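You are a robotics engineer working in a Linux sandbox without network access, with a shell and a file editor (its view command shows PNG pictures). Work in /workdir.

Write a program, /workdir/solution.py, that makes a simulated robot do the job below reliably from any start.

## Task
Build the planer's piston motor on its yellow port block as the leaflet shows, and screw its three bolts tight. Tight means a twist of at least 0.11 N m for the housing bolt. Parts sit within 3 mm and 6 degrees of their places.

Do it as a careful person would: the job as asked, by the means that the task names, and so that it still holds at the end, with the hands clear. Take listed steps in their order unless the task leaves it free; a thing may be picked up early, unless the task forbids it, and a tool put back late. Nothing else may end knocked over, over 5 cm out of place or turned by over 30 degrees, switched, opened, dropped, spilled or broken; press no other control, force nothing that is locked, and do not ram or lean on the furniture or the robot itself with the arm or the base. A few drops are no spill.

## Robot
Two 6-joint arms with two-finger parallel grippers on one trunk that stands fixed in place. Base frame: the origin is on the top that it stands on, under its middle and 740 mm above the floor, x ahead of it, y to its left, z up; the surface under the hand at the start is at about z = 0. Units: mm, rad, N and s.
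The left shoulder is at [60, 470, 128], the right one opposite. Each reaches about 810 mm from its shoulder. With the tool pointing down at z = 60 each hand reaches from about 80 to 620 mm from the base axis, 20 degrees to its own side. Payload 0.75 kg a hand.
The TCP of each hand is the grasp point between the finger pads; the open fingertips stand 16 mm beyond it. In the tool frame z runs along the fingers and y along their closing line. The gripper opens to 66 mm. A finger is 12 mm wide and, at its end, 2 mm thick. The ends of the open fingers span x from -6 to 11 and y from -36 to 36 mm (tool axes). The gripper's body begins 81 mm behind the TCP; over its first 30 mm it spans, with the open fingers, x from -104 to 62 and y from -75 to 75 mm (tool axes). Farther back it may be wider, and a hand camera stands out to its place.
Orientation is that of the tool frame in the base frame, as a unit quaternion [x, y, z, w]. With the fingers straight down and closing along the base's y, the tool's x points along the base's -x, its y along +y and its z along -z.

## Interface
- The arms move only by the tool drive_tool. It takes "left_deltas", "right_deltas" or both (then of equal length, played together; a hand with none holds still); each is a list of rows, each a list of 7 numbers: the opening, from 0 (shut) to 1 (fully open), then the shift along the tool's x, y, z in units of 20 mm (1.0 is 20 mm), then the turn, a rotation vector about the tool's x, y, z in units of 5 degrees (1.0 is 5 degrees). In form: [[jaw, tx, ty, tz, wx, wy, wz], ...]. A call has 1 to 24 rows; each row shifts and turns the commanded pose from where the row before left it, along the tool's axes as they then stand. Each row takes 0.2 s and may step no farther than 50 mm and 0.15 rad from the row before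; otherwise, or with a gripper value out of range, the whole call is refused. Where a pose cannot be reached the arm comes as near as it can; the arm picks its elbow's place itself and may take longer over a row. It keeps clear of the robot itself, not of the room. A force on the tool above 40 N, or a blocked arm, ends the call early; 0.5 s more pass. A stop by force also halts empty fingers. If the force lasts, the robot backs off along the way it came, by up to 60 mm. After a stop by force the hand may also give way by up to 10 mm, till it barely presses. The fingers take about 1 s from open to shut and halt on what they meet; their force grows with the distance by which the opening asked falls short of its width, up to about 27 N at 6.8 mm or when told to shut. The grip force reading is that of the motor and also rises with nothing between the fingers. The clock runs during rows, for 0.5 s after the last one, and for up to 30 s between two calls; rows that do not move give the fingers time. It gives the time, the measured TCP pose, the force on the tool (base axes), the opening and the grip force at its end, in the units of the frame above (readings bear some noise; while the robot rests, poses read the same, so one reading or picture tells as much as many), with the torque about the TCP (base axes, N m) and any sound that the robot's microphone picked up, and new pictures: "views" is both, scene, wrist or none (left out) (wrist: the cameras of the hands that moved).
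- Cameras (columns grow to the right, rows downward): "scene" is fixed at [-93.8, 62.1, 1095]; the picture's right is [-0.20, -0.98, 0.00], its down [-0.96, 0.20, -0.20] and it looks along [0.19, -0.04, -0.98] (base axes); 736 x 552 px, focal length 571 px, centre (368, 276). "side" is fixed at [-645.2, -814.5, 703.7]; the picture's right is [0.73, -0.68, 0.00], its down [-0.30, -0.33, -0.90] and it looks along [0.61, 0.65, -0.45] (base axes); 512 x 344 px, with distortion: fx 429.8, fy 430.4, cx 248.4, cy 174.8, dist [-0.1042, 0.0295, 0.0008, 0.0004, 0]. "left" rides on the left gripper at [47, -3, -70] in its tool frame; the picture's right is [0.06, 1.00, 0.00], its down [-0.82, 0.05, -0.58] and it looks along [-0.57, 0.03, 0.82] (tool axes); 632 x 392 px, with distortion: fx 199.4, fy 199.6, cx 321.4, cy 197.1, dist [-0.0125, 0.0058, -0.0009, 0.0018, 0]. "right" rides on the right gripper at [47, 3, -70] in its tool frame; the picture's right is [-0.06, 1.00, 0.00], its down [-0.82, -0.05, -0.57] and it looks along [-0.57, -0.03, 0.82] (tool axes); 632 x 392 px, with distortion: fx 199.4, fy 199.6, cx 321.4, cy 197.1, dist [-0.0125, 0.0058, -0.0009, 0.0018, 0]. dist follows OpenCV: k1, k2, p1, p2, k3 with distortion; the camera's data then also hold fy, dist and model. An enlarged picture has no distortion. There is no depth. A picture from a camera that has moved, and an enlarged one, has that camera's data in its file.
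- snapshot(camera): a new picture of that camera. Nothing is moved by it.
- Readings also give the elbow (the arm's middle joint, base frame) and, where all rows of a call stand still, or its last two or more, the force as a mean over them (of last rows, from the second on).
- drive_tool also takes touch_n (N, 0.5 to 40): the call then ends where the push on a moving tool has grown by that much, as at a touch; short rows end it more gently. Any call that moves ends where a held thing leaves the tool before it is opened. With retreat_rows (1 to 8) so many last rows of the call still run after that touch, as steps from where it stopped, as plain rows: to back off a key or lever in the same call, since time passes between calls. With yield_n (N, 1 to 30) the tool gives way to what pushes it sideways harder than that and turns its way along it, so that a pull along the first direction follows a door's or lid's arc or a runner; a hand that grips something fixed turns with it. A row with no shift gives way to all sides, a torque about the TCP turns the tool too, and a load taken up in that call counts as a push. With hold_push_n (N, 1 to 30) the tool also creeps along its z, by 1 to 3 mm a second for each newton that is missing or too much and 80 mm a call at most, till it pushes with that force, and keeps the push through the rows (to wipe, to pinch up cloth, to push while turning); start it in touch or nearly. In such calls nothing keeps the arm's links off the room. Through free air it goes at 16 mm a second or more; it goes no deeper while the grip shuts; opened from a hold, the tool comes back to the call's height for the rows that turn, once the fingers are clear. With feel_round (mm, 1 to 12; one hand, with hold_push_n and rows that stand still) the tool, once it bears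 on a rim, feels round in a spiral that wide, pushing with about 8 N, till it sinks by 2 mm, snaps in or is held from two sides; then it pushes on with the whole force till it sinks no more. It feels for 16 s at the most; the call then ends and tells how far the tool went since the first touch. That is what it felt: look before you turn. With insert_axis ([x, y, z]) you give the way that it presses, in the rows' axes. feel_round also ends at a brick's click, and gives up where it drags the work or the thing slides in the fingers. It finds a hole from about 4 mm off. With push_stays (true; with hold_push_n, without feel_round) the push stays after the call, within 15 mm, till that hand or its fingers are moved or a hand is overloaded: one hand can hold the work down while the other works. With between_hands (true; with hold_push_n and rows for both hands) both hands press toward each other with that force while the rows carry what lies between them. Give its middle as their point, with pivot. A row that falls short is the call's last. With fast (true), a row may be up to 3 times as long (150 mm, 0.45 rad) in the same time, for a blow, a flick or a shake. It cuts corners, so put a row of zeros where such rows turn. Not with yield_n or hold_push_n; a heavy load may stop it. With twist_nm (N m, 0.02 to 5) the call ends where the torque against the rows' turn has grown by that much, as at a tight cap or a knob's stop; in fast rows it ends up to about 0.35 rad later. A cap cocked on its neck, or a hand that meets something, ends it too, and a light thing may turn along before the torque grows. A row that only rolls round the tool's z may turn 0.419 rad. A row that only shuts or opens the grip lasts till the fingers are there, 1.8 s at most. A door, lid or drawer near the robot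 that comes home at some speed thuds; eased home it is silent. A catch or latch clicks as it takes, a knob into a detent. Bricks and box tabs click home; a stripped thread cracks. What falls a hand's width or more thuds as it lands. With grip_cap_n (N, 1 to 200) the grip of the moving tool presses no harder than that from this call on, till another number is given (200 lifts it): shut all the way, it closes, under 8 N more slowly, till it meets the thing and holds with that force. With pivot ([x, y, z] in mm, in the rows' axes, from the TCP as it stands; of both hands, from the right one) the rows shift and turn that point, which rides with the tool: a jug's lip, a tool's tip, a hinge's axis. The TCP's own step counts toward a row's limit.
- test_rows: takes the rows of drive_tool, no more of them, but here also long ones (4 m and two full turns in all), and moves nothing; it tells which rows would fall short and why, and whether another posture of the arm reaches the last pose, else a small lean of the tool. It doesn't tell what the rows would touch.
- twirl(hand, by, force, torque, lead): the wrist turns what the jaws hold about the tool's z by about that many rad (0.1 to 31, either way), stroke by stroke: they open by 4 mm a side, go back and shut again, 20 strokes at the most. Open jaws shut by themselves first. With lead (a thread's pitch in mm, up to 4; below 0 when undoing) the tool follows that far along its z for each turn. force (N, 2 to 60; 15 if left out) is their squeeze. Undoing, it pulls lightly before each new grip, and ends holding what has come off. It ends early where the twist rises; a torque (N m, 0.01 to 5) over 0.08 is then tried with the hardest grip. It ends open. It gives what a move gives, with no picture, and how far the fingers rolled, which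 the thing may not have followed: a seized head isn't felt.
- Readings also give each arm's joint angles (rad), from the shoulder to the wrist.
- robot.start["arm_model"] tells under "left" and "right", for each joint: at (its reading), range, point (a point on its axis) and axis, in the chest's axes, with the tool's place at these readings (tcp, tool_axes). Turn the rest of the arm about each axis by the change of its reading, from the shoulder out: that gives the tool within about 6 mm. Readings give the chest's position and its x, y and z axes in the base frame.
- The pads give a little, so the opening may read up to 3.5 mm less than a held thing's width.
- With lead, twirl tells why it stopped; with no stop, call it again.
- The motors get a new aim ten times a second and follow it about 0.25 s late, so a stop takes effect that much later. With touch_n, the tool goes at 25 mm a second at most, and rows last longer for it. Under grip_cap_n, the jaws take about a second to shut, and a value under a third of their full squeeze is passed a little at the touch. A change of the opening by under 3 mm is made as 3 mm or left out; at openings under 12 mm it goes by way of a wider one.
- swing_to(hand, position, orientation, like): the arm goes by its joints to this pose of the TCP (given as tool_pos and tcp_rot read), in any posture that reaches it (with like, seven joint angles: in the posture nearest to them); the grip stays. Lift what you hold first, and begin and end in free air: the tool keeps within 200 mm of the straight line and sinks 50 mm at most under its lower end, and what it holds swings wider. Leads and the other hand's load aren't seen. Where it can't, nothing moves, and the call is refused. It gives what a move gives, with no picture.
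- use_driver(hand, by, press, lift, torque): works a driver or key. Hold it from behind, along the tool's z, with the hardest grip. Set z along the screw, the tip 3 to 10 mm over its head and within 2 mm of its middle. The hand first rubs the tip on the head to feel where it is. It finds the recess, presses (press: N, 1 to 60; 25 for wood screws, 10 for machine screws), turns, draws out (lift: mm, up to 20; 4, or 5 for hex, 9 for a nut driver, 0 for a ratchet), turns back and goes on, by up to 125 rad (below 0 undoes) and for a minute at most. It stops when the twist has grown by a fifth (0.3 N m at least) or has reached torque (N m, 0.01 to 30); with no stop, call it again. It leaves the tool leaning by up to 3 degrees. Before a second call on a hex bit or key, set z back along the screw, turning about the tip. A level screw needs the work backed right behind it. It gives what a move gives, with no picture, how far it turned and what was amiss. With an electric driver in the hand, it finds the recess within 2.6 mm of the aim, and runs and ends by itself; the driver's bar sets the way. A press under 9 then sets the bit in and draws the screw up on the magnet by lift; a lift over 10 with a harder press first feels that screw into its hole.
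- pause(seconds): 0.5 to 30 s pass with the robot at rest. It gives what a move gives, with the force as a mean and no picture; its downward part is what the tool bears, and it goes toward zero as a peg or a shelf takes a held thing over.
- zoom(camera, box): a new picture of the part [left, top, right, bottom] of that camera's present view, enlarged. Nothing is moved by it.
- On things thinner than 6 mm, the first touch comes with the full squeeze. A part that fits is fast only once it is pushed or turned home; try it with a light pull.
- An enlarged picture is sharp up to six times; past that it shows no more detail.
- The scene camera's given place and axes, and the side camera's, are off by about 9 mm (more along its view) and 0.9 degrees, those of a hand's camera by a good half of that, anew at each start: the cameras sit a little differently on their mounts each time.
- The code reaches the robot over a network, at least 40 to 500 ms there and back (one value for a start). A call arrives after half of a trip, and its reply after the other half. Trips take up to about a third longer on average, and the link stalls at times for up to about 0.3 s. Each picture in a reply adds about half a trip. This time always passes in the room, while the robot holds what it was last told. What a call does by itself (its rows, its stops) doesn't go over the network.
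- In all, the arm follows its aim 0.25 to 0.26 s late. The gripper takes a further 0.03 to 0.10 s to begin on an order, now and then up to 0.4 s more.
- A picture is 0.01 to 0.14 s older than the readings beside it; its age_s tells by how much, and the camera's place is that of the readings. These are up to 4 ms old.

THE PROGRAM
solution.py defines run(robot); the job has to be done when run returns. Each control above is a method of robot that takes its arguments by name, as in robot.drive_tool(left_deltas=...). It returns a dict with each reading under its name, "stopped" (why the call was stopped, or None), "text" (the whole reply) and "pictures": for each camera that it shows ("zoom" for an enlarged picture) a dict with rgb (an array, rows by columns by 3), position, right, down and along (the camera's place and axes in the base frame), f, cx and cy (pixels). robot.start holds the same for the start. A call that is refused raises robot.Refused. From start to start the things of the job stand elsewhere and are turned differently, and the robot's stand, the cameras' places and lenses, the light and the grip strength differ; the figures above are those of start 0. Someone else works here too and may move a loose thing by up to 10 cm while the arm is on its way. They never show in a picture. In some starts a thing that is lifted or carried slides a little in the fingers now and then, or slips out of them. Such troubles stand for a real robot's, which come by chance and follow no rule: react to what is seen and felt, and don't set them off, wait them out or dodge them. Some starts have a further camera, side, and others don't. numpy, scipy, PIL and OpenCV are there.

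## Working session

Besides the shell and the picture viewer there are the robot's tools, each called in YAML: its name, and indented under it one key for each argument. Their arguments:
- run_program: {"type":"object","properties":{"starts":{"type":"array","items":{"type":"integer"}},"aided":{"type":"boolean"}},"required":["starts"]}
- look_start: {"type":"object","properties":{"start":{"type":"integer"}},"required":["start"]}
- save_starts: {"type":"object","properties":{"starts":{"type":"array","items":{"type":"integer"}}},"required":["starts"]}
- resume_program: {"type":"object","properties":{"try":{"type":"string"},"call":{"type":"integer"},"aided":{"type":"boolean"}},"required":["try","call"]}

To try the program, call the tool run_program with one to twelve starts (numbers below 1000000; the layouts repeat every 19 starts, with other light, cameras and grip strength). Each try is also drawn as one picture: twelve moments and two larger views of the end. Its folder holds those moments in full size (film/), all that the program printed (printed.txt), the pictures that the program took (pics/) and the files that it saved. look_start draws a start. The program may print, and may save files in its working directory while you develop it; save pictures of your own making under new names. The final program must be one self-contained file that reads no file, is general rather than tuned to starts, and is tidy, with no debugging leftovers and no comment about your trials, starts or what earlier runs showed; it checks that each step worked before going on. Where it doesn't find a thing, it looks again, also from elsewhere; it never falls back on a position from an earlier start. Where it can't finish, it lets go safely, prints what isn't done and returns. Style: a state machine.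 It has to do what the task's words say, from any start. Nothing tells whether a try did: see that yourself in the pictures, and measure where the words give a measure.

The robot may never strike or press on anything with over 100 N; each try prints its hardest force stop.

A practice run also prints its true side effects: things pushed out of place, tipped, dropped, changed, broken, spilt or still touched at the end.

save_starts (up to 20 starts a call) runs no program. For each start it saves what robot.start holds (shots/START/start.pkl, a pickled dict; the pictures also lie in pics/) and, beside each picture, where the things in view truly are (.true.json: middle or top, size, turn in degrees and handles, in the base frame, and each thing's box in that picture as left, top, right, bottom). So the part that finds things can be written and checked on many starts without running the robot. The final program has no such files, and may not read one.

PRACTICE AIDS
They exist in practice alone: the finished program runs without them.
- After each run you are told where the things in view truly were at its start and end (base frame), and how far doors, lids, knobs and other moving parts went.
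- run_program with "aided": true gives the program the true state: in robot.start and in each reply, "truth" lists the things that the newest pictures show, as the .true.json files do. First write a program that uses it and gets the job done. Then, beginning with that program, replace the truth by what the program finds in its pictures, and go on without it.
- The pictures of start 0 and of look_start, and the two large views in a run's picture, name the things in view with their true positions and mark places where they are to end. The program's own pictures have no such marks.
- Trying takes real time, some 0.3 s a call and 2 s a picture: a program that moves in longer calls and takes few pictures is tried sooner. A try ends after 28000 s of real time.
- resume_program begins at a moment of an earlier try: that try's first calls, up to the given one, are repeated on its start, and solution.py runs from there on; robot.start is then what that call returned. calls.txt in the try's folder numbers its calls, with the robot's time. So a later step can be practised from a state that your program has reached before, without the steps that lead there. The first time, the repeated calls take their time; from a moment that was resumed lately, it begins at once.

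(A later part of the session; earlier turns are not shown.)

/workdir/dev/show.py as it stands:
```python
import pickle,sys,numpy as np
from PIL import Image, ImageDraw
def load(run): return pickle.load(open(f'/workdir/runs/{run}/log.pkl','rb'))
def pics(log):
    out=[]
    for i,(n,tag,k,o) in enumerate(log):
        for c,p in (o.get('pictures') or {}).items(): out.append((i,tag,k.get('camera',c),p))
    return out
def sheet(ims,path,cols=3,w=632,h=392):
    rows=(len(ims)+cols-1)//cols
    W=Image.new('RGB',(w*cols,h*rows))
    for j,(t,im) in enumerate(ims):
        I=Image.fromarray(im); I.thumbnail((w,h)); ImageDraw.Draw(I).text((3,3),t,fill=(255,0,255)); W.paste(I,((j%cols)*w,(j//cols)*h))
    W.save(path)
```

```bash
cd /workdir && cat src/60_hands.py src/70_fitting.py
```

```text
# ------------------------------------------------------------------------------------- handling

# For each part: the height of the fingertips above its foot, its width there, and the tool's lean.
GRIPS = {VALVE: (-1.0, 59, 0), BARREL: (24.0, 60, 0), GUIDE: (1.0, 29, 0), RETAINER: (-2.0, 60, 0),
         PISTON: (41.0, 14, 0), SHAFT: (90.0, 16, 0), THRUST: (-1.5, 59, 0),
         HOUSING: (83.0, 30, 9 * DEG), BOLT: (91.8, 13, 12 * DEG)}
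PAD = 1.5
CRUISE = 125.0
BENCH = (0, -400, 450, 400)


def hand_points(width):
    """Points on the outside of a gripper and its camera, in the tool frame."""
    fingers = [(x, sign * (width / 2 + 2 + 0.55 * back), TIP - back)
               for back in (0, 15, 30, 45, 60) for x in (-3 - 0.35 * back, 8 + 0.2 * back) for sign in (-1, 1)]
    body = [(x, y, -81) for x in np.linspace(-104, 62, 6) for y in np.linspace(-75, 75, 6)]
    camera = [(x, y, -55) for x in (35, 70) for y in (-25, 0, 25)]
    return np.array(fingers + body + camera)


def split(area, size):
    """An area (x0, y0, x1, y1), cut into pieces no larger than `size`."""
    xs, ys = (np.linspace(area[i], area[i + 2], int((area[i + 2] - area[i]) / size) + 2) for i in (0, 1))
    return [(x0, y0, x1, y1) for x0, x1 in zip(xs, xs[1:]) for y0, y1 in zip(ys, ys[1:])]


class Hands(Sight):
    """Moves the hands among the things, looks for parts and takes hold of them."""

    def __init__(self, robot):
        super().__init__(robot)

    def obstacles(self, points, but):
        """For each solid in the room, how far the points lie beside it, and the height of its top."""
        return [(solid.gaps(apply(inv(thing.pose), points)), thing.pose[2, 3] + solid.top)
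                for thing in self.things if thing is not but for solid in thing.shape.solids]

    def clearance(self, tool, width, thing):
        """How far a hand at a thing stays from the others, and from a leaflet that leans back behind them."""
        points = apply(tool, hand_points(width))
        behind = max(other.pose[0, 3] + min(other.shape.radius, 60) for other in self.things
                     if abs(other.pose[1, 3] - thing.pose[1, 3]) < 200 and other.pose[0, 3] < thing.pose[0, 3] + 150)
        wall = behind + 25 + 0.55 * points[:, 2] - points[:, 0]
        return min(wall.min(), *(np.maximum(gaps, points[:, 2] - top).min()
                                 for gaps, top in self.obstacles(points, thing)))

    def headroom(self, arm, tool):
        """The least height at which a tool pose, with the arm's load, is well above everything."""
        points = hand_points(arm.width)
        if arm.load:
            shape = arm.load.shape
            foot = np.r_[ring(shape.radius, 12), ring(shape.radius / 3, 3)]
            points = np.r_[points, apply(arm.grip, np.c_[foot, np.zeros(len(foot))])]
        points = apply(tool, points)
        lifts = [top + 15 - points[gaps < 22, 2].min() for gaps, top in self.obstacles(points, arm.load)
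                 if gaps.min() < 22]
        return tool[2, 3] + max(0, CRUISE - points[:, 2].min(), *lifts)

    def travel(self, arm, target):
        """Carries the tool over everything on its way, and down to the target."""
        poses = [arm.tool(joints) for joints in [arm.joints] + arm.line(arm.joints, arm.joints_for(target), 25)]
        needs = np.array([self.headroom(arm, T) for T in poses])
        heights = np.minimum(np.maximum.accumulate(needs), np.maximum.accumulate(needs[::-1])[::-1])
        arm.move(*[raised(T, height - T[2, 3]) for T, height in zip(poses, heights)], target)

    def hover(self, arm, point, height, turn=0.0):
        """Brings the hand over a point, or as near as it comfortably reaches."""
        bearing, shoulder = arm.bearing(point), arm.chain.points[0, :2]
        reach = np.clip(np.linalg.norm(point[:2] - shoulder), 160, 495)
        self.travel(arm, pointing_down((*(shoulder + ring(reach, 1, bearing)[0]), height), bearing + turn))

    def park(self, arm):
        self.hover(arm, arm.chain.points[0] + [290, 0, 0], 240)

    def call_arm(self, point):
        """Makes the arm on that point's side the working one, with the other out of its way."""
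        arm = min(self.arms, key=lambda arm: np.linalg.norm(arm.chain.points[0, :2] - point[:2]))
        if arm is not self.arm:
            self.park(self.arm)
            self.arm = arm
        return arm

    def seek(self, thing, floors, near=None):
        """Looks for a thing with the hands' cameras: round a point first, then all over the bench."""
        areas = split(BENCH, 160)
        if near is not None:
            areas.sort(key=lambda area: np.linalg.norm(np.reshape(area, (2, 2)).mean(axis=0) - near[:2]))
            areas.insert(0, (*(near[:2] - 110), *(near[:2] + 110)))
        self.forget(thing)
        for area in areas:
            middle = np.reshape(area, (2, 2)).mean(axis=0)
            arm = self.call_arm(middle)
            arm.jaw = 1.0
            self.hover(arm, middle - ring(35, 1, arm.bearing(middle))[0], 235)
            if self.search(arm, [self.tile(arm, area, thing.shape.radius)], thing, floors):
                return
        raise Trouble("the %s is nowhere to be seen" % thing.shape.name)

    def grasp_pose(self, thing, heading):
        height, _, lean = GRIPS[thing.shape]
        tips = apply(thing.pose, UP * max(height, 1.0 - thing.pose[2, 3]))
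        return pointing_down(tips, heading) @ pose(rotation=rot([0, -lean, 0])) @ pose((-PAD, 0, -TIP))

    def sight(self, arm, thing, margin, *marks):
        if not self.look(arm, *marks, thing, margin=margin):
            raise Trouble("the %s is not where it was" % thing.shape.name)

    def grasp(self, arm, thing, headings, best):
        """Takes hold of an upright thing, at the one of the headings that leaves room and is near `best`."""
        height, width, _ = GRIPS[thing.shape]
        opening, depth, tips = min(OPENING, width + 12), thing.shape.height - height, UP * TIP
        heading = max(headings, key=lambda heading: min(self.clearance(self.grasp_pose(thing, heading), opening, thing), 12)
                      - 6 * wrap(heading - best) ** 2)

        def hand(above):
            return raised(self.grasp_pose(thing, heading), above)
        arm.jaw = opening / OPENING
        self.travel(arm, hand(max(depth + 45, CRUISE - thing.pose[2, 3] - height)))
        self.sight(arm, thing, 35, *[thing.rack] if thing.rack else [])
        arm.move(hand(depth + 9), pace=15)
        self.sight(arm, thing, 12)
        arm.steer(hand(depth + 4), tips, [1, 1, 2.5, 0.015, 0.015, 0.02])
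        arm.move(hand(1), pace=8)
        self.sight(arm, thing, 10)
        arm.steer(hand(0), tips, [0.8, 0.8, 1.1, 0.012, 0.012, 0.02])
        arm.set_jaw(0)
        if abs(arm.width - width + 1.5) > 3.5:
            raise Trouble("the fingers missed the %s" % thing.shape.name)
        arm.load, arm.grip = thing, inv(arm.tool()) @ thing.pose
        arm.grip[1, 3], thing.holder = 0, arm
        self.look(arm)
        arm.move(raised(arm.tool(), 40), pace=8, free=False)

    def let_go(self, arm, T):
        """Opens the fingers, expects the load to come to rest at T, and draws the hand off."""
        thing = arm.load
        arm.relax()
        arm.set_jaw(arm.width + 9)
        arm.load = None
        self.expect(thing, T, 0.8, 2.5, 0.015)
        arm.move(raised(arm.tool(), thing.shape.height - GRIPS[thing.shape][0] + 30), pace=8, free=False)


# -------------------------------------------------------------------------------------- fitting

SHIFTS = np.c_[np.r_[np.zeros((3, 2)), ring(0.9, 5), ring(1.6, 6)], np.zeros(14)]
TURNS = np.c_[np.zeros((14, 2)), DEG * np.array([0, 4, -4, 8, -8, 12, -12, 16, -16, 20, 2, -2, 6, -6])]
TIGHT = 0.16
PITCH = 1.25


class Level:
    """A point on a thing that the foot of a part has to pass, or to end at.

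    `tries` lists the shifts and turns with which to try again where the part is held up there.
    """

    def __init__(self, thing, z, at=AXIS, tries=SHIFTS):
        self.thing, self.point, self.tries = thing, np.array([*at, z], float), tries

    def position(self):
        return apply(self.thing.pose, self.point)


class Step:
    """A part, the narrow places on its way, its seat, and the things to steer by.

    The part ends turned like the thing that bears its seat. The fingertips stay `tips` above the seat.
    """

    def __init__(self, part, gates, seat, marks, tips=-50.0):
        self.part, self.gates, self.seat, self.marks, self.tips = part, gates, seat, marks, tips
        self.origin, self.troubles = None, 0

    def place(self):
        return upright(*self.seat.position(), yaw_of(self.seat.thing.pose))


class Fitter(Hands):
    """Leads held parts through narrow places to their seats, and drives the bolts."""

    def watch(self, step):
        self.look(self.arm, *step.marks, focus=step.marks[1:])

    def over(self, step, level, height, shift=(0, 0, 0)):
        """The tool's pose that holds the part upright, with its foot `height` above a level."""
        foot = level.position() + [*shift[:2], height]
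        return upright(*foot, yaw_of(step.place()) + shift[2]) @ inv(self.arm.grip)

    def height(self, step, level):
        return step.part.pose[2, 3] - level.position()[2]

    def lowest(self, step, level):
        """How low the foot may be led, as a height above a level: a little past the seat, if the fingers allow."""
        tips = apply(inv(self.arm.grip), UP * TIP)[2]
        return step.seat.position()[2] - level.position()[2] + max(-3.0, step.tips + 0.5 - tips)

    def sink(self, step, level, height, shift):
        """Lowers the part in short stages, so that it never presses hard where it is held up."""
        start = self.height(step, level)
        for stage in np.linspace(start, height, int(abs(start - height) / 14) + 2)[1:]:
            self.arm.move(self.over(step, level, stage, shift), pace=5, free=False)
            if self.height(step, level) > stage + 6:
                raise Trouble("the %s is held up" % step.part.shape.name)

    def enter(self, step, gate, shift):
        """Lowers the part through a gate; where it is held up, lifts it and aims anew. Gives the shift that did it."""
        arm, turn = self.arm, shift * [0, 0, 1]
        slack = [0.6, 0.6, 1.5, 0.012, 0.012, 0.012 if step.part.shape.period else 0.1]
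        for shift in gate.tries + turn:
            arm.steer(self.over(step, gate, 2.5, shift), arm.grip[:3, 3], slack)
            self.watch(step)
            arm.steer(self.over(step, gate, 2.5, shift), arm.grip[:3, 3], slack)
            goal = max(-6.5, self.lowest(step, gate))
            arm.move(self.over(step, gate, goal, shift), pace=3, free=False)
            if self.height(step, gate) < max(-2.8, self.height(step, gate) - self.height(step, step.seat) + 2):
                return shift
            arm.move(raised(arm.tool(), 4), free=False)
        raise Trouble("the %s does not go in" % step.part.shape.name)

    def insert(self, step):
        """Carries the part through its gates and down to its seat."""
        shift = np.zeros(3)
        self.travel(self.arm, self.over(step, step.gates[0], 20))
        self.watch(step)
        self.arm.move(self.over(step, step.gates[0], 4), pace=8)
        for gate in step.gates:
            if self.height(step, gate) > 6:
                self.sink(step, gate, 3, shift * [0, 0, 1])
            shift = self.enter(step, gate, shift)
        end = self.lowest(step, step.seat)
        self.sink(step, step.seat, end, shift * [0, 0, 1])
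        self.watch(step)
        if self.height(step, step.seat) > max(end, 0) + 2.8:
            raise Trouble("the %s does not reach its seat" % step.part.shape.name)

    def is_seated(self, step):
        error = twist_between(step.place(), step.part.pose)
        turn = wrap(error[5], step.part.shape.period) if step.part.shape in (VALVE, BARREL, RETAINER, HOUSING) else 0
        return np.hypot(*error[:2]) < 2.8 and abs(error[2]) < 2.8 and max(tilt_of(step.part.pose), abs(turn)) < 5 * DEG

    def on_head(self, bolt, above):
        """The tool's pose over a bolt's head, square to its flats, with the wrist rolled far back."""
        heading = self.arm.bearing(bolt.pose[:3, 3]) + 2.2
        heading += wrap(yaw_of(bolt.pose) + 30 * DEG - heading, 60 * DEG)
        return pointing_down(apply(bolt.pose, UP * 92) + UP * (TIP + above), heading)

    def stroke(self, step):
        """Turns a bolt as far as the wrist goes. Tells whether it stopped and then bore the full twist."""
        arm, bolt, tips = self.arm, step.part, UP * TIP
        arm.move(self.on_head(bolt, 1), pace=5)
        self.sight(arm, bolt, 10, *step.marks)
        arm.steer(self.on_head(bolt, 0), tips, [0.7, 0.7, 1.0, 0.012, 0.012, 0.06])
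        arm.set_jaw(0)
        if abs(arm.width - GRIPS[BOLT][1] + 0.5) > 2.2:
            raise Trouble("the fingers missed the bolt's head")
        arm.push(-4 * UP)
        start, twists = arm.joints[5], [0]
        stopped = arm.roll(2.6 - start, 0.25, twist_nm=TIGHT)
        turned = arm.joints[5] - start
        if stopped:
            twists = [arm.twist for _ in range(3) if not arm.roll(0.07, 0.1)]
        bolt.place = bolt.place @ upright(z=-PITCH * turned / (2 * np.pi), yaw=-turned)
        self.estimate.loosen(bolt, np.diag(np.square([0.2, 0.2, 0.7, 0, 0, 0.1])))
        arm.relax()
        arm.set_jaw(21)
        return len(twists) == 3 and np.median(twists) > TIGHT
```

```bash
cd /workdir && cat src/80_job.py; cat dev/harness.py; cat dev/sum.py; cat dev/lib.py
```

```text
# ------------------------------------------------------------------------------------------ job

class Job(Fitter):
    """The state machine. Each state does one piece of the work, checks it, and gives the next state."""

    def __init__(self, robot):
        super().__init__(robot)
        self.block, self.tray, self.stand = Thing(BLOCK), Thing(TRAY), Thing(STAND)
        self.pistons = [Thing(PISTON, self.tray) for _ in TRAY_HOLES]
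        self.shaft, self.bolts = Thing(SHAFT, self.stand), [Thing(BOLT, self.stand) for _ in BOLT_HOLES]
        self.plates = [Thing(shape) for shape in (VALVE, RETAINER, THRUST)]
        self.loose = [Thing(shape) for shape in (HOUSING, BARREL, GUIDE)]
        self.steps = self.leaflet()
        self.untightened = self.steps[-len(self.bolts):]
        self.rail, self.setbacks = None, 0

    def leaflet(self):
        """The steps in the leaflet's order."""
        block, shaft = self.block, self.shaft
        (valve, retainer, thrust), (housing, barrel, guide) = self.plates, self.loose
        stack = [block, barrel, retainer]
        return [
            Step(valve, [Level(block, 59)], Level(block, 48), [block], 0),
            Step(barrel, [Level(block, 59)], Level(block, 53), [block]),
            Step(guide, [Level(barrel, 48)], Level(barrel, 40), [block, barrel], 0),
            Step(retainer, [Level(guide, 14)], Level(barrel, 48), [block, barrel, guide], -7),
            *[Step(piston, [Level(retainer, 4, bore), Level(barrel, 40, bore)], Level(barrel, 7, bore), stack, 50)
              for piston, bore in zip(self.pistons, BORES)],
            Step(shaft, [Level(barrel, 48), Level(barrel, 17.6, tries=TURNS), Level(block, 59)], Level(barrel, 1.3), stack),
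            Step(thrust, [Level(shaft, 107), Level(shaft, 61.5)], Level(barrel, 56), [block, barrel, shaft], -3),
            Step(housing, [Level(block, 114), Level(block, 89.5), Level(block, 48)], Level(block, 44), [block]),
            *[Step(bolt, [Level(housing, 80, lug)], Level(housing, -2, lug), [block, housing])
              for bolt, lug in zip(self.bolts, LUGS)]]

    @property
    def step(self):
        return (self.steps + self.untightened)[0]

    def run(self, state):
        while state:
            try:
                state = state()
            except (Trouble, self.robot.Refused, np.linalg.LinAlgError) as trouble:
                print("Trouble:", trouble)
                state = self.after_trouble(state)

    def after_trouble(self, state):
        if state == self.give_up or not self.steps + self.untightened:
            return self.report
        self.step.troubles += 1
        if self.step.troubles > 6:
            return self.give_up
        return state if state in (self.survey, self.measure) else self.recover

    def survey(self):
        """Clears the scene camera's view, and finds the fixtures and the loose parts in it."""
        for arm in self.arms:
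            arm.settle(raised(arm.tool(), 15))
            self.park(arm)
        whole, tiles = [self.tile(self.scene, BENCH, 25)], [self.tile(self.scene, area, 40) for area in split(BENCH, 300)]
        for thing in (self.block, self.tray, self.stand):
            self.search(self.scene, whole, thing, [0])
        for thing in self.loose[:2] + self.plates + self.loose[2:]:
            self.search(self.scene, tiles, thing, [RAIL_TOP if thing in self.plates else 0])
        return self.measure

    def measure(self):
        """Tunes both hands' cameras on the block, places the racks, and finds what is still missing."""
        if self.block not in self.things:
            self.seek(self.block, [0])
        for arm in self.arms[::-1]:
            self.tune(self.call_arm(arm.chain.points[0]))
            if arm is self.arms[1]:
                self.read_racks()
        for thing in self.loose + self.plates:
            if thing not in self.things:
                self.seek(thing, [RAIL_TOP if thing in self.plates else 0], self.plates[0].place[:3, 3]
                          if self.plates[0] in self.things else None)
        places = np.array([plate.pose[:2, 3] for plate in self.plates])
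        self.rail = np.arctan2(*np.linalg.svd(places - places.mean(axis=0))[2][0][::-1])
        self.step.troubles = 0
        return self.fetch

    def tune(self, arm):
        arm.jaw = 1.0
        for height, turn in ((200, 0), (170, 1.2), (170, -1.2), (150, 0)):
            self.hover(arm, self.block.pose[:3, 3], height, turn)
            if self.calibrate(arm):
                break
        else:
            raise Trouble("the fingers are not seen")
        self.sight(arm, self.block, 50)
        for turn in (0.6, -0.6):
            self.hover(arm, self.block.pose[:3, 3], 145, turn)
            self.sight(arm, self.block, 10)

    def read_racks(self):
        """Places the tray and the stand, and what stands in them."""
        for rack in (self.tray, self.stand):
            if rack not in self.things:
                self.seek(rack, [0])
            arm = self.call_arm(rack.pose[:3, 3])
            for turn in (0, 1):
                self.hover(arm, rack.pose[:3, 3], 190, turn)
                self.sight(arm, rack, 25)
        view, ends = self.picture(arm, self.stand.corners()), []
        for yaw in (0, np.pi):
            self.expect(self.shaft, self.stand.pose @ upright(yaw=yaw) @ upright(*SHAFT_HOLE, 4), 1, lean=0.02)
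            ends.append((self.match(arm, view, self.shaft).support, yaw))
        self.stand.place = self.stand.place @ upright(yaw=max(ends)[1])
        for part, hole in zip([self.shaft] + self.bolts + self.pistons, [SHAFT_HOLE] + BOLT_HOLES + TRAY_HOLES):
            self.expect(part, part.rack.pose @ upright(*hole, 4), 0.9, 0.5, 0.02, 0.5 if part in self.bolts else 0.01)
        for bolt in self.bolts:
            self.observe(arm, view, bolt)

    def fetch(self):
        """Takes the next part, so that the wrist is little rolled at its seat."""
        step = self.step
        part, period = step.part, step.part.shape.period
        arm = self.call_arm(part.pose[:3, 3])
        turn = wrap(yaw_of(part.pose) - yaw_of(step.place()))
        rest = wrap(turn, period) if period else 0
        part.place = part.place @ upright(yaw=rest - turn)
        headings = np.arange(24) * 15 * DEG
        if part.shape is BOLT:
            headings = yaw_of(part.pose) + np.arange(30, 360, 60) * DEG
        elif part in self.plates and abs(part.pose[2, 3] - RAIL_TOP) < 6:
            headings = [self.rail, self.rail + np.pi]
        step.origin = part.pose
        self.grasp(arm, part, headings, arm.bearing(step.seat.position()) + rest)
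        return self.fit

    def fit(self):
        """Sets the held part in its place."""
        step = self.step
        self.insert(step)
        self.let_go(self.arm, upright(*step.seat.position(), yaw_of(step.part.pose)))
        return self.check

    def check(self):
        """Makes sure that the part sits where it belongs."""
        step = self.step
        if not (self.look(self.arm, *step.marks, step.part, margin=20) and self.is_seated(step)):
            raise Trouble("the %s is not seated" % step.part.shape.name)
        self.steps.pop(0).troubles = 0
        return self.fetch if self.steps else self.tighten

    def tighten(self):
        """Screws the next bolt down until it bears the twist with its head on the housing."""
        step, arm = self.step, self.arm
        bolt, arm.jaw = step.part, 21 / OPENING
        self.travel(arm, self.on_head(bolt, 18))
        self.sight(arm, bolt, 10, *step.marks)
        arm.steer(self.on_head(bolt, 11), UP * TIP, [0.8, 0.8, 2, 0.012, 0.012, 0.06])
        for _ in range(12):
            if self.stroke(step):
                break
        else:
            raise Trouble("a bolt does not get tight")
        arm.move(raised(arm.tool(), 25), pace=8, free=False)
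        self.sight(arm, bolt, 10, *step.marks)
        if self.height(step, step.gates[0]) > -86.5:
            raise Trouble("a bolt sticks before its head is down")
        self.untightened.pop(0)
        return self.tighten if self.untightened else self.finish

    def recover(self):
        """Draws the hand back, and goes on from what it still holds."""
        step, arm = self.step, self.arm
        if arm.load and abs(arm.width - GRIPS[step.part.shape][1]) < 6:
            arm.move(raised(arm.tool(), max(10, 10 - self.height(step, step.gates[0])) if
                            np.hypot(*(step.part.pose[:2, 3] - step.seat.position()[:2])) < 30 else 10), pace=8, free=False)
            return self.fit
        if arm.load:
            arm.load = None
            self.expect(step.part, upright(*arm.tool()[:2, 3], step.origin[2, 3], yaw_of(step.origin)), 3, 1, 0.02, 0.2)
        arm.set_jaw(min(OPENING, GRIPS[step.part.shape][1] + 12))
        arm.move(raised(arm.tool(), self.headroom(arm, arm.tool()) - arm.tool()[2, 3] + 1), pace=12, free=False)
        arm.settle(raised(arm.tool(), 5))
        return self.find if self.steps else self.tighten

    def find(self):
        """Looks for the part again: where it was last known, then farther off."""
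        step, arm = self.step, self.arm
        part, near = step.part, step.part.pose[:3, 3]
        self.expect(part, part.pose, 4, 2, 0.03, 0.2)
        if self.look(arm, *step.marks[:1] if np.hypot(*(near - step.seat.position())[:2]) < 30 else [], part, margin=30):
            return self.check if self.is_seated(step) else self.fetch
        self.seek(part, [0, RAIL_TOP] if part in self.plates else [0], near)
        return self.fetch

    def give_up(self):
        """Sets a held part down where it came from."""
        arm = self.arm
        if arm.load:
            self.travel(arm, raised(self.step.origin, 45) @ inv(arm.grip))
            arm.move(self.step.origin @ inv(arm.grip), pace=5, free=False)
            self.let_go(arm, self.step.origin)
        return self.finish

    def finish(self):
        self.park(self.arm)
        return self.report

    def report(self):
        if self.steps:
            print("Not fitted:", ", ".join(step.part.shape.name for step in self.steps))
        if self.untightened:
            print("Bolts not tight:", len(self.untightened))
        else:
            print("The motor is built and its bolts are tight.")
        return None


def run(robot):
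    cv2.setNumThreads(1)
    job = Job(robot)
    job.run(job.survey)


# ======================= DEV HARNESS
import pickle, time, os, sys, io, traceback
np.set_printoptions(linewidth=200, suppress=True, precision=2)
LOG=[]; FITS=[]; CALL=[0]; T0=time.time()
_note=open('notes.txt','a',buffering=1)
def note(*a): print('[%d]'%CALL[0],*a,file=_note)
class Rec:
    def __init__(s, robot): s.r=robot; s.start=robot.start; s.Refused=robot.Refused; s.tag=''; s.last=robot.start
    def __getattr__(s,n):
        f=getattr(s.r,n)
        def g(**k):
            CALL[0]+=1
            o=f(**k)
            for c,p in (o.get('pictures') or {}).items(): p['call']=CALL[0]
            r={a:b for a,b in o.items() if a not in('pictures',)}
            if n=='zoom': r['cam']={a:b for a,b in o['pictures']['zoom'].items() if a!='rgb'}
            else:
                s.last=o
                if n in('drive_tool','swing_to') and not o.get('stopped'): r.pop('text',None)
            if o.get('stopped'): note(n,'STOPPED',o.get('stopped'))
            for a in o:
                if 'sound' in a or 'heard' in a: note('SOUND',a,o[a])
            LOG.append((CALL[0],n,s.tag,k,r))
            return o
        return g
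_vi=View.__init__
def _view_init(self,p): _vi(self,p); self.call=p.get('call',0)
View.__init__=_view_init
_locate=locate
def locate(view,shape,prior,doubt,others=(),**k):
    t=time.process_time(); f=_locate(view,shape,prior,doubt,others,**k); d=twist_between(prior,f.T)
    R=prior[:3,:3]
    FITS.append(dict(call=view.call,shape=shape.name,prior=prior,doubt=doubt,others=[(s.name,T) for s,T in others],T=f.T,support=f.support,count=f.count,mask=cv2.imencode('.png',view.mask)[1]))
    note('   fit %-16s f%4d sup %.2f n %4d d'%(shape.name,view.f,f.support,f.count),d[:3]@R,np.degrees(d[3:]@R),'chi %.1f cpu %.2f'%(np.sqrt(d@np.linalg.solve(doubt,d)),time.process_time()-t))
    return f
class _P(pickle.Pickler):
    def persistent_id(s,o):
        if isinstance(o,Rec): return ('robot',0)
        if isinstance(o,Shape): return ('shape',o.name)
        if isinstance(o,type) and globals().get(o.__name__) is o: return ('class',o.__name__)
        if isinstance(o,np.ndarray) and o.ndim==3 and o.size>100000: return ('none',0)
def checkpoint(obj,name):
    with open('state_%04d_%s.pkl'%(CALL[0],name),'wb') as f: _P(f).dump(obj)
    if name.startswith('check'): dump()
def restore(path,robot):
    class U(pickle.Unpickler):
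        def persistent_load(s,i):
            if i[0]=='robot': return robot
            if i[0]=='none': return None
            if i[0]=='class': return globals()[i[1]]
            return [v for v in globals().values() if isinstance(v,Shape) and v.name==i[1]][0]
    CALL[0]=int(os.path.basename(path).split('_')[1])
    return U(open(path,'rb')).load()
def dump():
    pickle.dump((LOG,FITS),open('log.pkl','wb'))
def run(robot):
    cv2.setNumThreads(1)
    rob=Rec(robot)
    try: dev_main(rob)
    except Exception: traceback.print_exc(limit=-4,file=sys.stdout); note(traceback.format_exc())
    finally: dump(); print('calls',CALL[0],'wall %.0f cpu %.0f'%(time.time()-T0,time.process_time()))
_follow=Arm.follow
def follow(self,path,free=True):
    q0=self.joints; _follow(self,path,free); J=self.chain.forward(self.joints)[1]; e=self.joints-path[-1]
    note('  mv',self.name[0],'n',len(path),'dq',np.round(1000*(path[-1]-q0)).astype(int),'mm',np.round(J[:3]@e,1),'tcp',np.round(self.tool()[:3,3],1),'' if free else 'contact')
Arm.follow=follow
START=int(os.getcwd().split('start')[-1].split('_')[0])
def _state(name):
    f=getattr(Job,name)
    def g(self):
        left=self.steps+self.untightened; st=left[0] if left else None
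        note('STATE',name,st and st.part.shape.name,len(self.steps),'t=%.0f'%self.robot.last['time'])
        try: r=f(self)
        except Exception as e:
            note('TROUBLE',name,st and st.part.shape.name,len(self.steps),repr(e)[:200]); raise
        finally:
            if name=='check':
                e=twist_between(st.place(),st.part.pose); note('PLACED',st.part.shape.name,e[:3],e[3:]/DEG)
        if name=='fetch': note('GRASPED',st.part.shape.name,self.arm.width,self.arm.grip[:3,3],rotvec(self.arm.grip[:3,:3]@DOWN)/DEG)
        if name in('survey','measure'):
            for t in self.things: note('   at',t.shape.name,t.pose[:3,3],'%.1f'%(yaw_of(t.pose)/DEG))
        if name in('check','measure','tighten','fetch'): self.next=r.__name__; checkpoint(self,'%s%d'%(name,len(self.steps)))
        return r
    g.__name__=name; setattr(Job,name,g)
for _n in 'survey measure fetch fit check tighten recover find give_up finish'.split(): _state(_n)
_height=Fitter.height
def _h(self,step,level):
    h=_height(self,step,level); c=sys._getframe(1).f_code.co_name
    if c in('enter','insert','sink','tighten') and (CALL[0],id(level))!=getattr(self,'_l',0): note(' h',c,'z%.0f'%level.position()[2],step.part.pose[:3,3]-level.position(),'F',self.robot.last[self.arm.name+'_force']); self._l=(CALL[0],id(level))
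    return h
Fitter.height=_h
_cg=Sight.check_grip
def _cg2(self,arm,view):
    g=arm.grip; _cg(self,arm,view); d=twist_between(g,arm.grip)
    if np.abs(d[:3]).max()>1.5 or np.abs(d[3:]).max()>0.03: note('SLID',arm.load.shape.name,d[:3],d[3:]/DEG)
Sight.check_grip=_cg2
_roll=Arm.roll
def _roll2(self,a,p,**k):
    r=_roll(self,a,p,**k); note(' roll %.2f'%a,'q %.2f'%self.joints[5],'twist',self.twist,'w',self.width,'STOP' if r else ''); return r
Arm.roll=_roll2
def resume(rob,run,name):
    import glob
    job=restore(sorted(glob.glob('/workdir/runs/%s/state_*_%s.pkl'%(run,name)))[0],rob); return job
def dev_main(rob):
    job=Job(rob); job.run(job.survey)
import sys,glob,re
for d in sorted(sum([glob.glob('/workdir/runs/'+a+'*') for a in sys.argv[1:]],[])):
    L=open(d+'/notes.txt').read().split('\n'); st=[l for l in L if 'STATE' in l]
    print('==',d.split('/')[-1],st[-1] if st else '', '| pecks',sum('h enter' in l for l in L))
    for l in L:
        if any(k in l for k in('TROUBLE','SLID','SOUND','Traceback','Error')) or ('STOPPED' in l and 'torque grew' not in l): print('   ',l[:190])
import glob,sys,pickle,json,os,time
sys.path.insert(0,'/workdir/dev')
for _f in sorted(glob.glob('/workdir/src/*.py')): exec(compile(open(_f).read(),_f,'exec'))
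from show import load,pics,sheet
from PIL import Image
np.set_printoptions(linewidth=200,suppress=True,precision=2)
SH={v.name:v for v in list(globals().values()) if isinstance(v,Shape)}
class Run:
    def __init__(s,name):
        s.dir=glob.glob('/workdir/runs/'+name)[0]; s.log,s.fits=pickle.load(open(s.dir+'/log.pkl','rb')); s.by={e[0]:e for e in s.log}
        z=s.zooms(); f=sorted(glob.glob(s.dir+'/pics/*_zoom.png'),key=lambda n:int(os.path.basename(n).split('_')[0])); s.files=dict(zip(z,f[-len(z):]))
    def zooms(s): return [e[0] for e in s.log if e[1]=='zoom']
    def view(s,call):
        p=dict(s.by[call][4]['cam']); p['rgb']=np.array(Image.open(s.files[call]).convert('RGB')); v=View(p); v.call=call
        for f in s.fits:
            if f['call']==call: v.mask=cv2.imdecode(f['mask'],0); break
        return v
    def draw(s,call,k=1.5,prior=False,crop=None):
        v=s.view(call); im=cv2.resize(v.rgb,None,fx=k,fy=k,interpolation=cv2.INTER_CUBIC); t=str(call)
        for f in s.fits:
            if f['call']==call and f['shape'] in SH:
                oth=[(SH[n],T) for n,T in f['others'] if n in SH]
                if prior: overlay(v,SH[f['shape']],f['prior'],oth,k,(255,0,0),im)
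                overlay(v,SH[f['shape']],f['T'],oth,k,(0,255,0),im); t+=' %s %.2f'%(f['shape'].split()[-1],f['support'])
        return t,im
def overlay(view,shape,T,others=(),k=2,color=(0,255,0),im=None):
    if im is None: im=cv2.resize(view.rgb,None,fx=k,fy=k,interpolation=cv2.INTER_CUBIC)
    p,t=visible_edges(view,shape,T,others)
    for u,v in np.round((view.project(p)+.5)*k-.5).astype(int): im[v,u]=color
    return im
def crop_to(im,view,shape,T,k=2,pad=20):
    p,t=visible_edges(view,shape,T); q=(view.project(p)+.5)*k
    a=np.maximum(q.min(0)-pad,0).astype(int); b=(q.max(0)+pad).astype(int)
    return im[a[1]:b[1],a[0]:b[0]]
def rectify(v,T,w,z0,z1,k=8,gain=1.0):
    """view resampled on the plane through the part's axis that faces the camera, with a mm grid"""
    eye=inv(T)[:3,3]; d=eye[:2]/np.hypot(*eye[:2]); side=np.array([-d[1],d[0],0])
    xs=np.arange(-w,w,1/k); zs=np.arange(z1,z0,-1/k); P=xs[None,:,None]*side+zs[:,None,None]*UP
    im=v.sample(v.rgb,v.project(apply(T,P))); im=(255*(im/255.)**(1/gain)).astype('u1')
    for z in range(int(z0)+1,int(z1)):
        y=int((z1-z)*k); im[y,:(16 if z%5==0 else 6)]=(255,0,0); im[y,-(16 if z%5==0 else 6):]=(255,0,0)
        if z%5==0:
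            im[y,::4]=(255,0,0); cv2.putText(im,str(z),(17,y+4),0,.4,(255,0,255))
    for x in range(-int(w)+1,int(w)):
        u=int((x+w)*k); im[::(4 if x%5==0 else 10**9),u]=(0,255,0)
        for z in range(int(z0)//10*10+10,int(z1),10): y=int((z1-z)*k); im[max(y-3,0):y+3,u]=(0,255,0)
    return im,np.hypot(*eye[:2]),eye[2]
def samples(runs,shape,least=0.2,cam=None,minf=0):
    out=[]
    for name in runs:
        r=Run(name)
        for f in r.fits:
            c=r.by[f['call']][3]['camera']
            if f['shape']==shape and f['support']>least and c!='scene' and r.by[f['call']][4]['cam']['f']>minf:
                out.append([r.view(f['call']),f['T'].copy(),[(SH[n],T) for n,T in f['others'] if n in SH],name[:3]+name[9:]+':%d'%f['call'],f['prior']])
    return out
def bundle(make,p0,S,sigmas=(4,3,2,2,1.4,1.4,1,1,.8,.8),sp=1.5,pose_sd=(10,10,10,.05,.05,.05),use_prior=False):
    names=list(p0); th=np.array([p0[k] for k in names],float); t0=th.copy(); n=len(th)
    for sigma in sigmas:
        sh=make(**dict(zip(names,th))); alt=[make(**dict(zip(names,th+1e-4*np.eye(n)[i]))) for i in range(n)]
        N=n+6*len(S); A=np.zeros((N,N)); b=np.zeros(N); A[:n,:n]=np.eye(n)/sp**2; b[:n]=(t0-th)/sp**2; sup=[]
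        for k,s in enumerate(S):
            v,T,oth=s[:3]; eye=inv(T)[:3,3]; P,Tn=sh.contours(eye); pts=apply(T,P); keep=np.flatnonzero((pts[:,2]>10)&v.shows(v.project(pts)))
            for (sc,pl),sl in [(o,-1.0) for o in oth]+[((sh,T),0.12)]:
                bk=inv(pl); keep=keep[~sc.hides(apply(bk,pts[keep]),bk[:3,3],sl)]
            pts=pts[keep]; an,no=v.normals(pts,Tn[keep]@T[:3,:3].T); off,st=v.crossings(an,no,int(2.5*sigma+2))
            vo=st*np.exp(-.5*(off/sigma)**2); tot=vo.sum(1); pull=(vo*off).sum(1)/(tot+1e-9); w=tot/(tot+.25)/(6*sigma**2); sup.append(vo.max(1).mean())
            J=pixel_jacobian(v,pts,no,T[:3,3]); D=np.zeros((len(keep),n))
            for i,a in enumerate(alt):
                Q=list(a.contours(eye))[0]
                if len(Q)==len(P): D[:,i]=(J[:,:3]*((Q-P)[keep]@T[:3,:3].T)).sum(1)/1e-4
            idx=np.r_[np.arange(n),n+6*k+np.arange(6)]; M=np.c_[D,J]
            A[np.ix_(idx,idx)]+=M.T@(M*w[:,None]); b[idx]+=M.T@(w*pull)
            K=np.linalg.inv(spread(T,pose_sd)); A[np.ix_(idx[n:],idx[n:])]+=K
            if use_prior: b[idx[n:]]+=K@twist_between(T,s[4])
        d=np.linalg.solve(A,b)*1.3; th=th+d[:n]
        for k,s in enumerate(S): s[1]=moved(s[1],d[n+6*k:n+6*k+6])
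    sd=np.sqrt(np.diag(np.linalg.inv(A))[:n]); print(' '.join('%s=%.2f(%.2f)'%x for x in zip(names,th,sd))); print(' support',np.array(sup))
    return make(**dict(zip(names,th))),dict(zip(names,th))
def show_fits(sh,S,path='/workdir/pics/c1.png',cols=3,w=632,h=392,k=2):
    sheet([(s[3],crop_to(overlay(s[0],sh,s[1],s[2],k),s[0],sh,s[1],k)) for s in S],path,cols,w,h)
```

```bash
cd /workdir && ls runs | tail -8; ls runs/025_start1 | head -30; ls runs/025_start1/pics | wc -l; python3 dev/sum.py 025; df -h /workdir | tail -1; nproc; free -g
```

```text
020_start1
021_start1
022_start1
023_start1
024_start1
025_start1
025_start12
025_start13
calls.txt
film.png
log.pkl
notes.txt
printed.txt
solution.py
state_0040_measure19.pkl
state_0051_fetch19.pkl
state_0063_check18.pkl
state_0074_fetch18.pkl
state_0086_check17.pkl
state_0097_fetch17.pkl
state_0108_check16.pkl
state_0119_fetch16.pkl
state_0132_check15.pkl
state_0145_fetch15.pkl
state_0168_check14.pkl
state_0178_fetch14.pkl
state_0197_check13.pkl
state_0208_fetch13.pkl
state_0231_check12.pkl
state_0242_fetch12.pkl
state_0264_check11.pkl
state_0275_fetch11.pkl
state_0296_check10.pkl
state_0306_fetch10.pkl
state_0323_check9.pkl
state_0333_fetch9.pkl
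state_0350_check8.pkl
0
== 025_start1 [670] STATE finish piston 8 t=1375 | pecks 36
    [193] SLID piston [-1.64 -0.6   0.71] [ 0.69 -1.48  0.15]
    [360] drive_tool STOPPED stopped in row 8 (right hand): the held thing left the tool; the commanded pose is now the measured one
    [360] TROUBLE fetch piston 8 Trouble('stopped in row 8 (right hand): the held thing left the tool; the commanded pose is now the measured one')
    [410] TROUBLE find piston 8 Trouble('the piston is nowhere to be seen')
    [462] TROUBLE find piston 8 Trouble('the piston is nowhere to be seen')
    [514] TROUBLE find piston 8 Trouble('the piston is nowhere to be seen')
    [566] TROUBLE find piston 8 Trouble('the piston is nowhere to be seen')
    [618] TROUBLE find piston 8 Trouble('the piston is nowhere to be seen')
    [670] TROUBLE find piston 8 Trouble('the piston is nowhere to be seen')
== 025_start12 [1022] STATE finish None 0 t=1962 | pecks 68
    [549] SLID motor housing [ 2.18  0.1  -0.83] [-0.06  1.51 -0.07]
    [638] SLID housing bolt [ 1.69  0.35 -0.11] [-0.16  1.14  0.12]
    [653] drive_tool STOPPED stopped in row 6 (right hand): the force on the tool passed its limit at 40 N (the readings are from after the stop); the commanded pose is now the measured one
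    [653] TROUBLE fit housing bolt 1 Trouble('stopped in row 6 (right hand): the force on the tool passed its limit at 40 N (the readings are from after the stop); the commanded pose is now the 
    [656] SLID housing bolt [ 3.52 -0.24  0.98] [ 0.05  1.25 -0.36]
    [658] TROUBLE fit housing bolt 1 Trouble('the housing bolt is held up')
== 025_start13 [1028] STATE finish None 0 t=2084 | pecks 68
    [60] SLID valve plate [ 0.12 -0.01 -0.11] [0.19 1.78 0.04]
    [152] drive_tool STOPPED stopped in row 6 (right hand): the held thing left the tool; the commanded pose is now the measured one
    [152] TROUBLE fetch piston 15 Trouble('stopped in row 6 (right hand): the held thing left the tool; the commanded pose is now the measured one')
    [320] SLID piston [ 1.49 -0.07  0.18] [ 0.06  1.95 -0.04]
    [451] SLID piston [-1.68  0.04  0.08] [-0.03 -1.88 -0.12]
    [544] SLID motor housing [1.21 0.4  5.73] [-0.53  0.25 -1.31]
    [553] SLID motor housing [ 1.6  -0.04 -0.28] [0.06 0.99 0.09]
    [568] SLID motor housing [ 1.55 -0.34 -0.32] [0.22 0.85 0.24]
    [585] SLID housing bolt [-1.95  0.54 -1.99] [-0.04 -1.02  0.31]
    [588] SLID housing bolt [ 4.05 -0.02  3.35] [-0.08  4.93 -0.2 ]
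    [600] SLID housing bolt [ 0.23 -3.47  0.29] [ 1.2   0.1  -3.34]
    [672] SLID housing bolt [-1.52  0.14  0.89] [-0.01 -0.54  0.38]
/dev/vda        252G  1.8G   80G   3% /
2
               total        used        free      shared  buff/cache   available
Mem:               3           0           3           0           0           3
Swap:              0           0           0ls: cannot access 'runs/025_start1/pics': No such file or directory
```

```bash
cd /workdir && grep -n "PLACED\|cylinder barrel " runs/025_start13/notes.txt | awk '{print}' | grep -v "fit cyl" | head -30; cat dev/d1.py; cat dev/show.py
```

```text
56:[11]    at cylinder barrel [202.63 168.11   0.01] 32.0
93:[40]    at cylinder barrel [203.65 167.84   0.01] 32.1
150:[64] PLACED valve plate [0.04 0.15 0.14] [-0.22  0.25 -0.05]
151:[64] STATE fetch cylinder barrel 18 t=154
162:[74] GRASPED cylinder barrel 59.4 [ 1.04  0.02 42.88] [  0.09   0.1  -67.09]
186:[87] STATE check cylinder barrel 18 t=197
189:[88] PLACED cylinder barrel [ 0.08 -0.22 -0.29] [-0.34 -0.18  1.17]
233:[113] PLACED ball guide [ 0.42 -0.38 -0.77] [-0.79 -0.04 -0.37]
282:[138] PLACED piston retainer [ 0.14 -0.23 -0.47] [-0.13 -0.18  0.13]
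369:[191] PLACED piston [-0.07  0.   -0.86] [-0.05  0.02  0.12]
432:[223] PLACED piston [-0.73  0.67 -0.54] [-0.45 -0.38  0.28]
501:[260] PLACED piston [-0.89  0.53 -1.32] [-0.16 -0.42  0.29]
567:[295] PLACED piston [-0.76 -0.33 -1.54] [ 0.15 -0.54  0.29]
630:[324] PLACED piston [-0.14 -0.74 -1.26] [ 0.29 -0.13  0.01]
696:[358] PLACED piston [ 0.38 -0.48 -1.08] [ 0.37  0.26 -0.09]
759:[388] PLACED piston [ 0.71 -0.06 -0.97] [ 0.04  0.42 -0.03]
822:[419] PLACED piston [ 0.86  0.39 -0.68] [-0.18  0.34 -0.03]
897:[455] PLACED piston [ 0.25  0.28 -0.5 ] [-0.25  0.19  0.19]
974:[492] PLACED drive shaft [-0.13  0.14 -0.84] [-0.04 -0.03  0.08]
1041:[529] PLACED thrust plate [ 0.27 -0.57  0.27] [-0.53  0.07 -0.05]
1115:[572] PLACED motor housing [-0.69  0.6   0.17] [-0.21  0.45 -0.3 ]
1174:[604] PLACED housing bolt [-0.02  1.07  0.96] [0.31 0.08 0.7 ]
1233:[639] PLACED housing bolt [0.17 0.85 1.28] [ 0.2  -0.03 -0.16]
1296:[676] PLACED housing bolt [-0.24  0.97  0.06] [ 0.25 -0.07 -1.33]
from lib import *
r=Run(sys.argv[1]); k=float(sys.argv[2])
ims=[r.draw(int(c),k) if not c.startswith('r') else (c,cv2.resize(r.view(int(c[1:])).rgb,None,fx=k,fy=k,interpolation=cv2.INTER_CUBIC)) for c in sys.argv[3:]]
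sheet(ims,'/workdir/pics/c1.png',2 if len(ims)>1 else 1,int(632*k),int(392*k))
import pickle,sys,numpy as np
from PIL import Image, ImageDraw
def load(run): return pickle.load(open(f'/workdir/runs/{run}/log.pkl','rb'))
def pics(log):
    out=[]
    for i,(n,tag,k,o) in enumerate(log):
        for c,p in (o.get('pictures') or {}).items(): out.append((i,tag,k.get('camera',c),p))
    return out
def sheet(ims,path,cols=3,w=632,h=392):
    rows=(len(ims)+cols-1)//cols
    W=Image.new('RGB',(w*cols,h*rows))
    for j,(t,im) in enumerate(ims):
        I=Image.fromarray(im); I.thumbnail((w,h)); ImageDraw.Draw(I).text((3,3),t,fill=(255,0,255)); W.paste(I,((j%cols)*w,(j//cols)*h))
    W.save(path)
```

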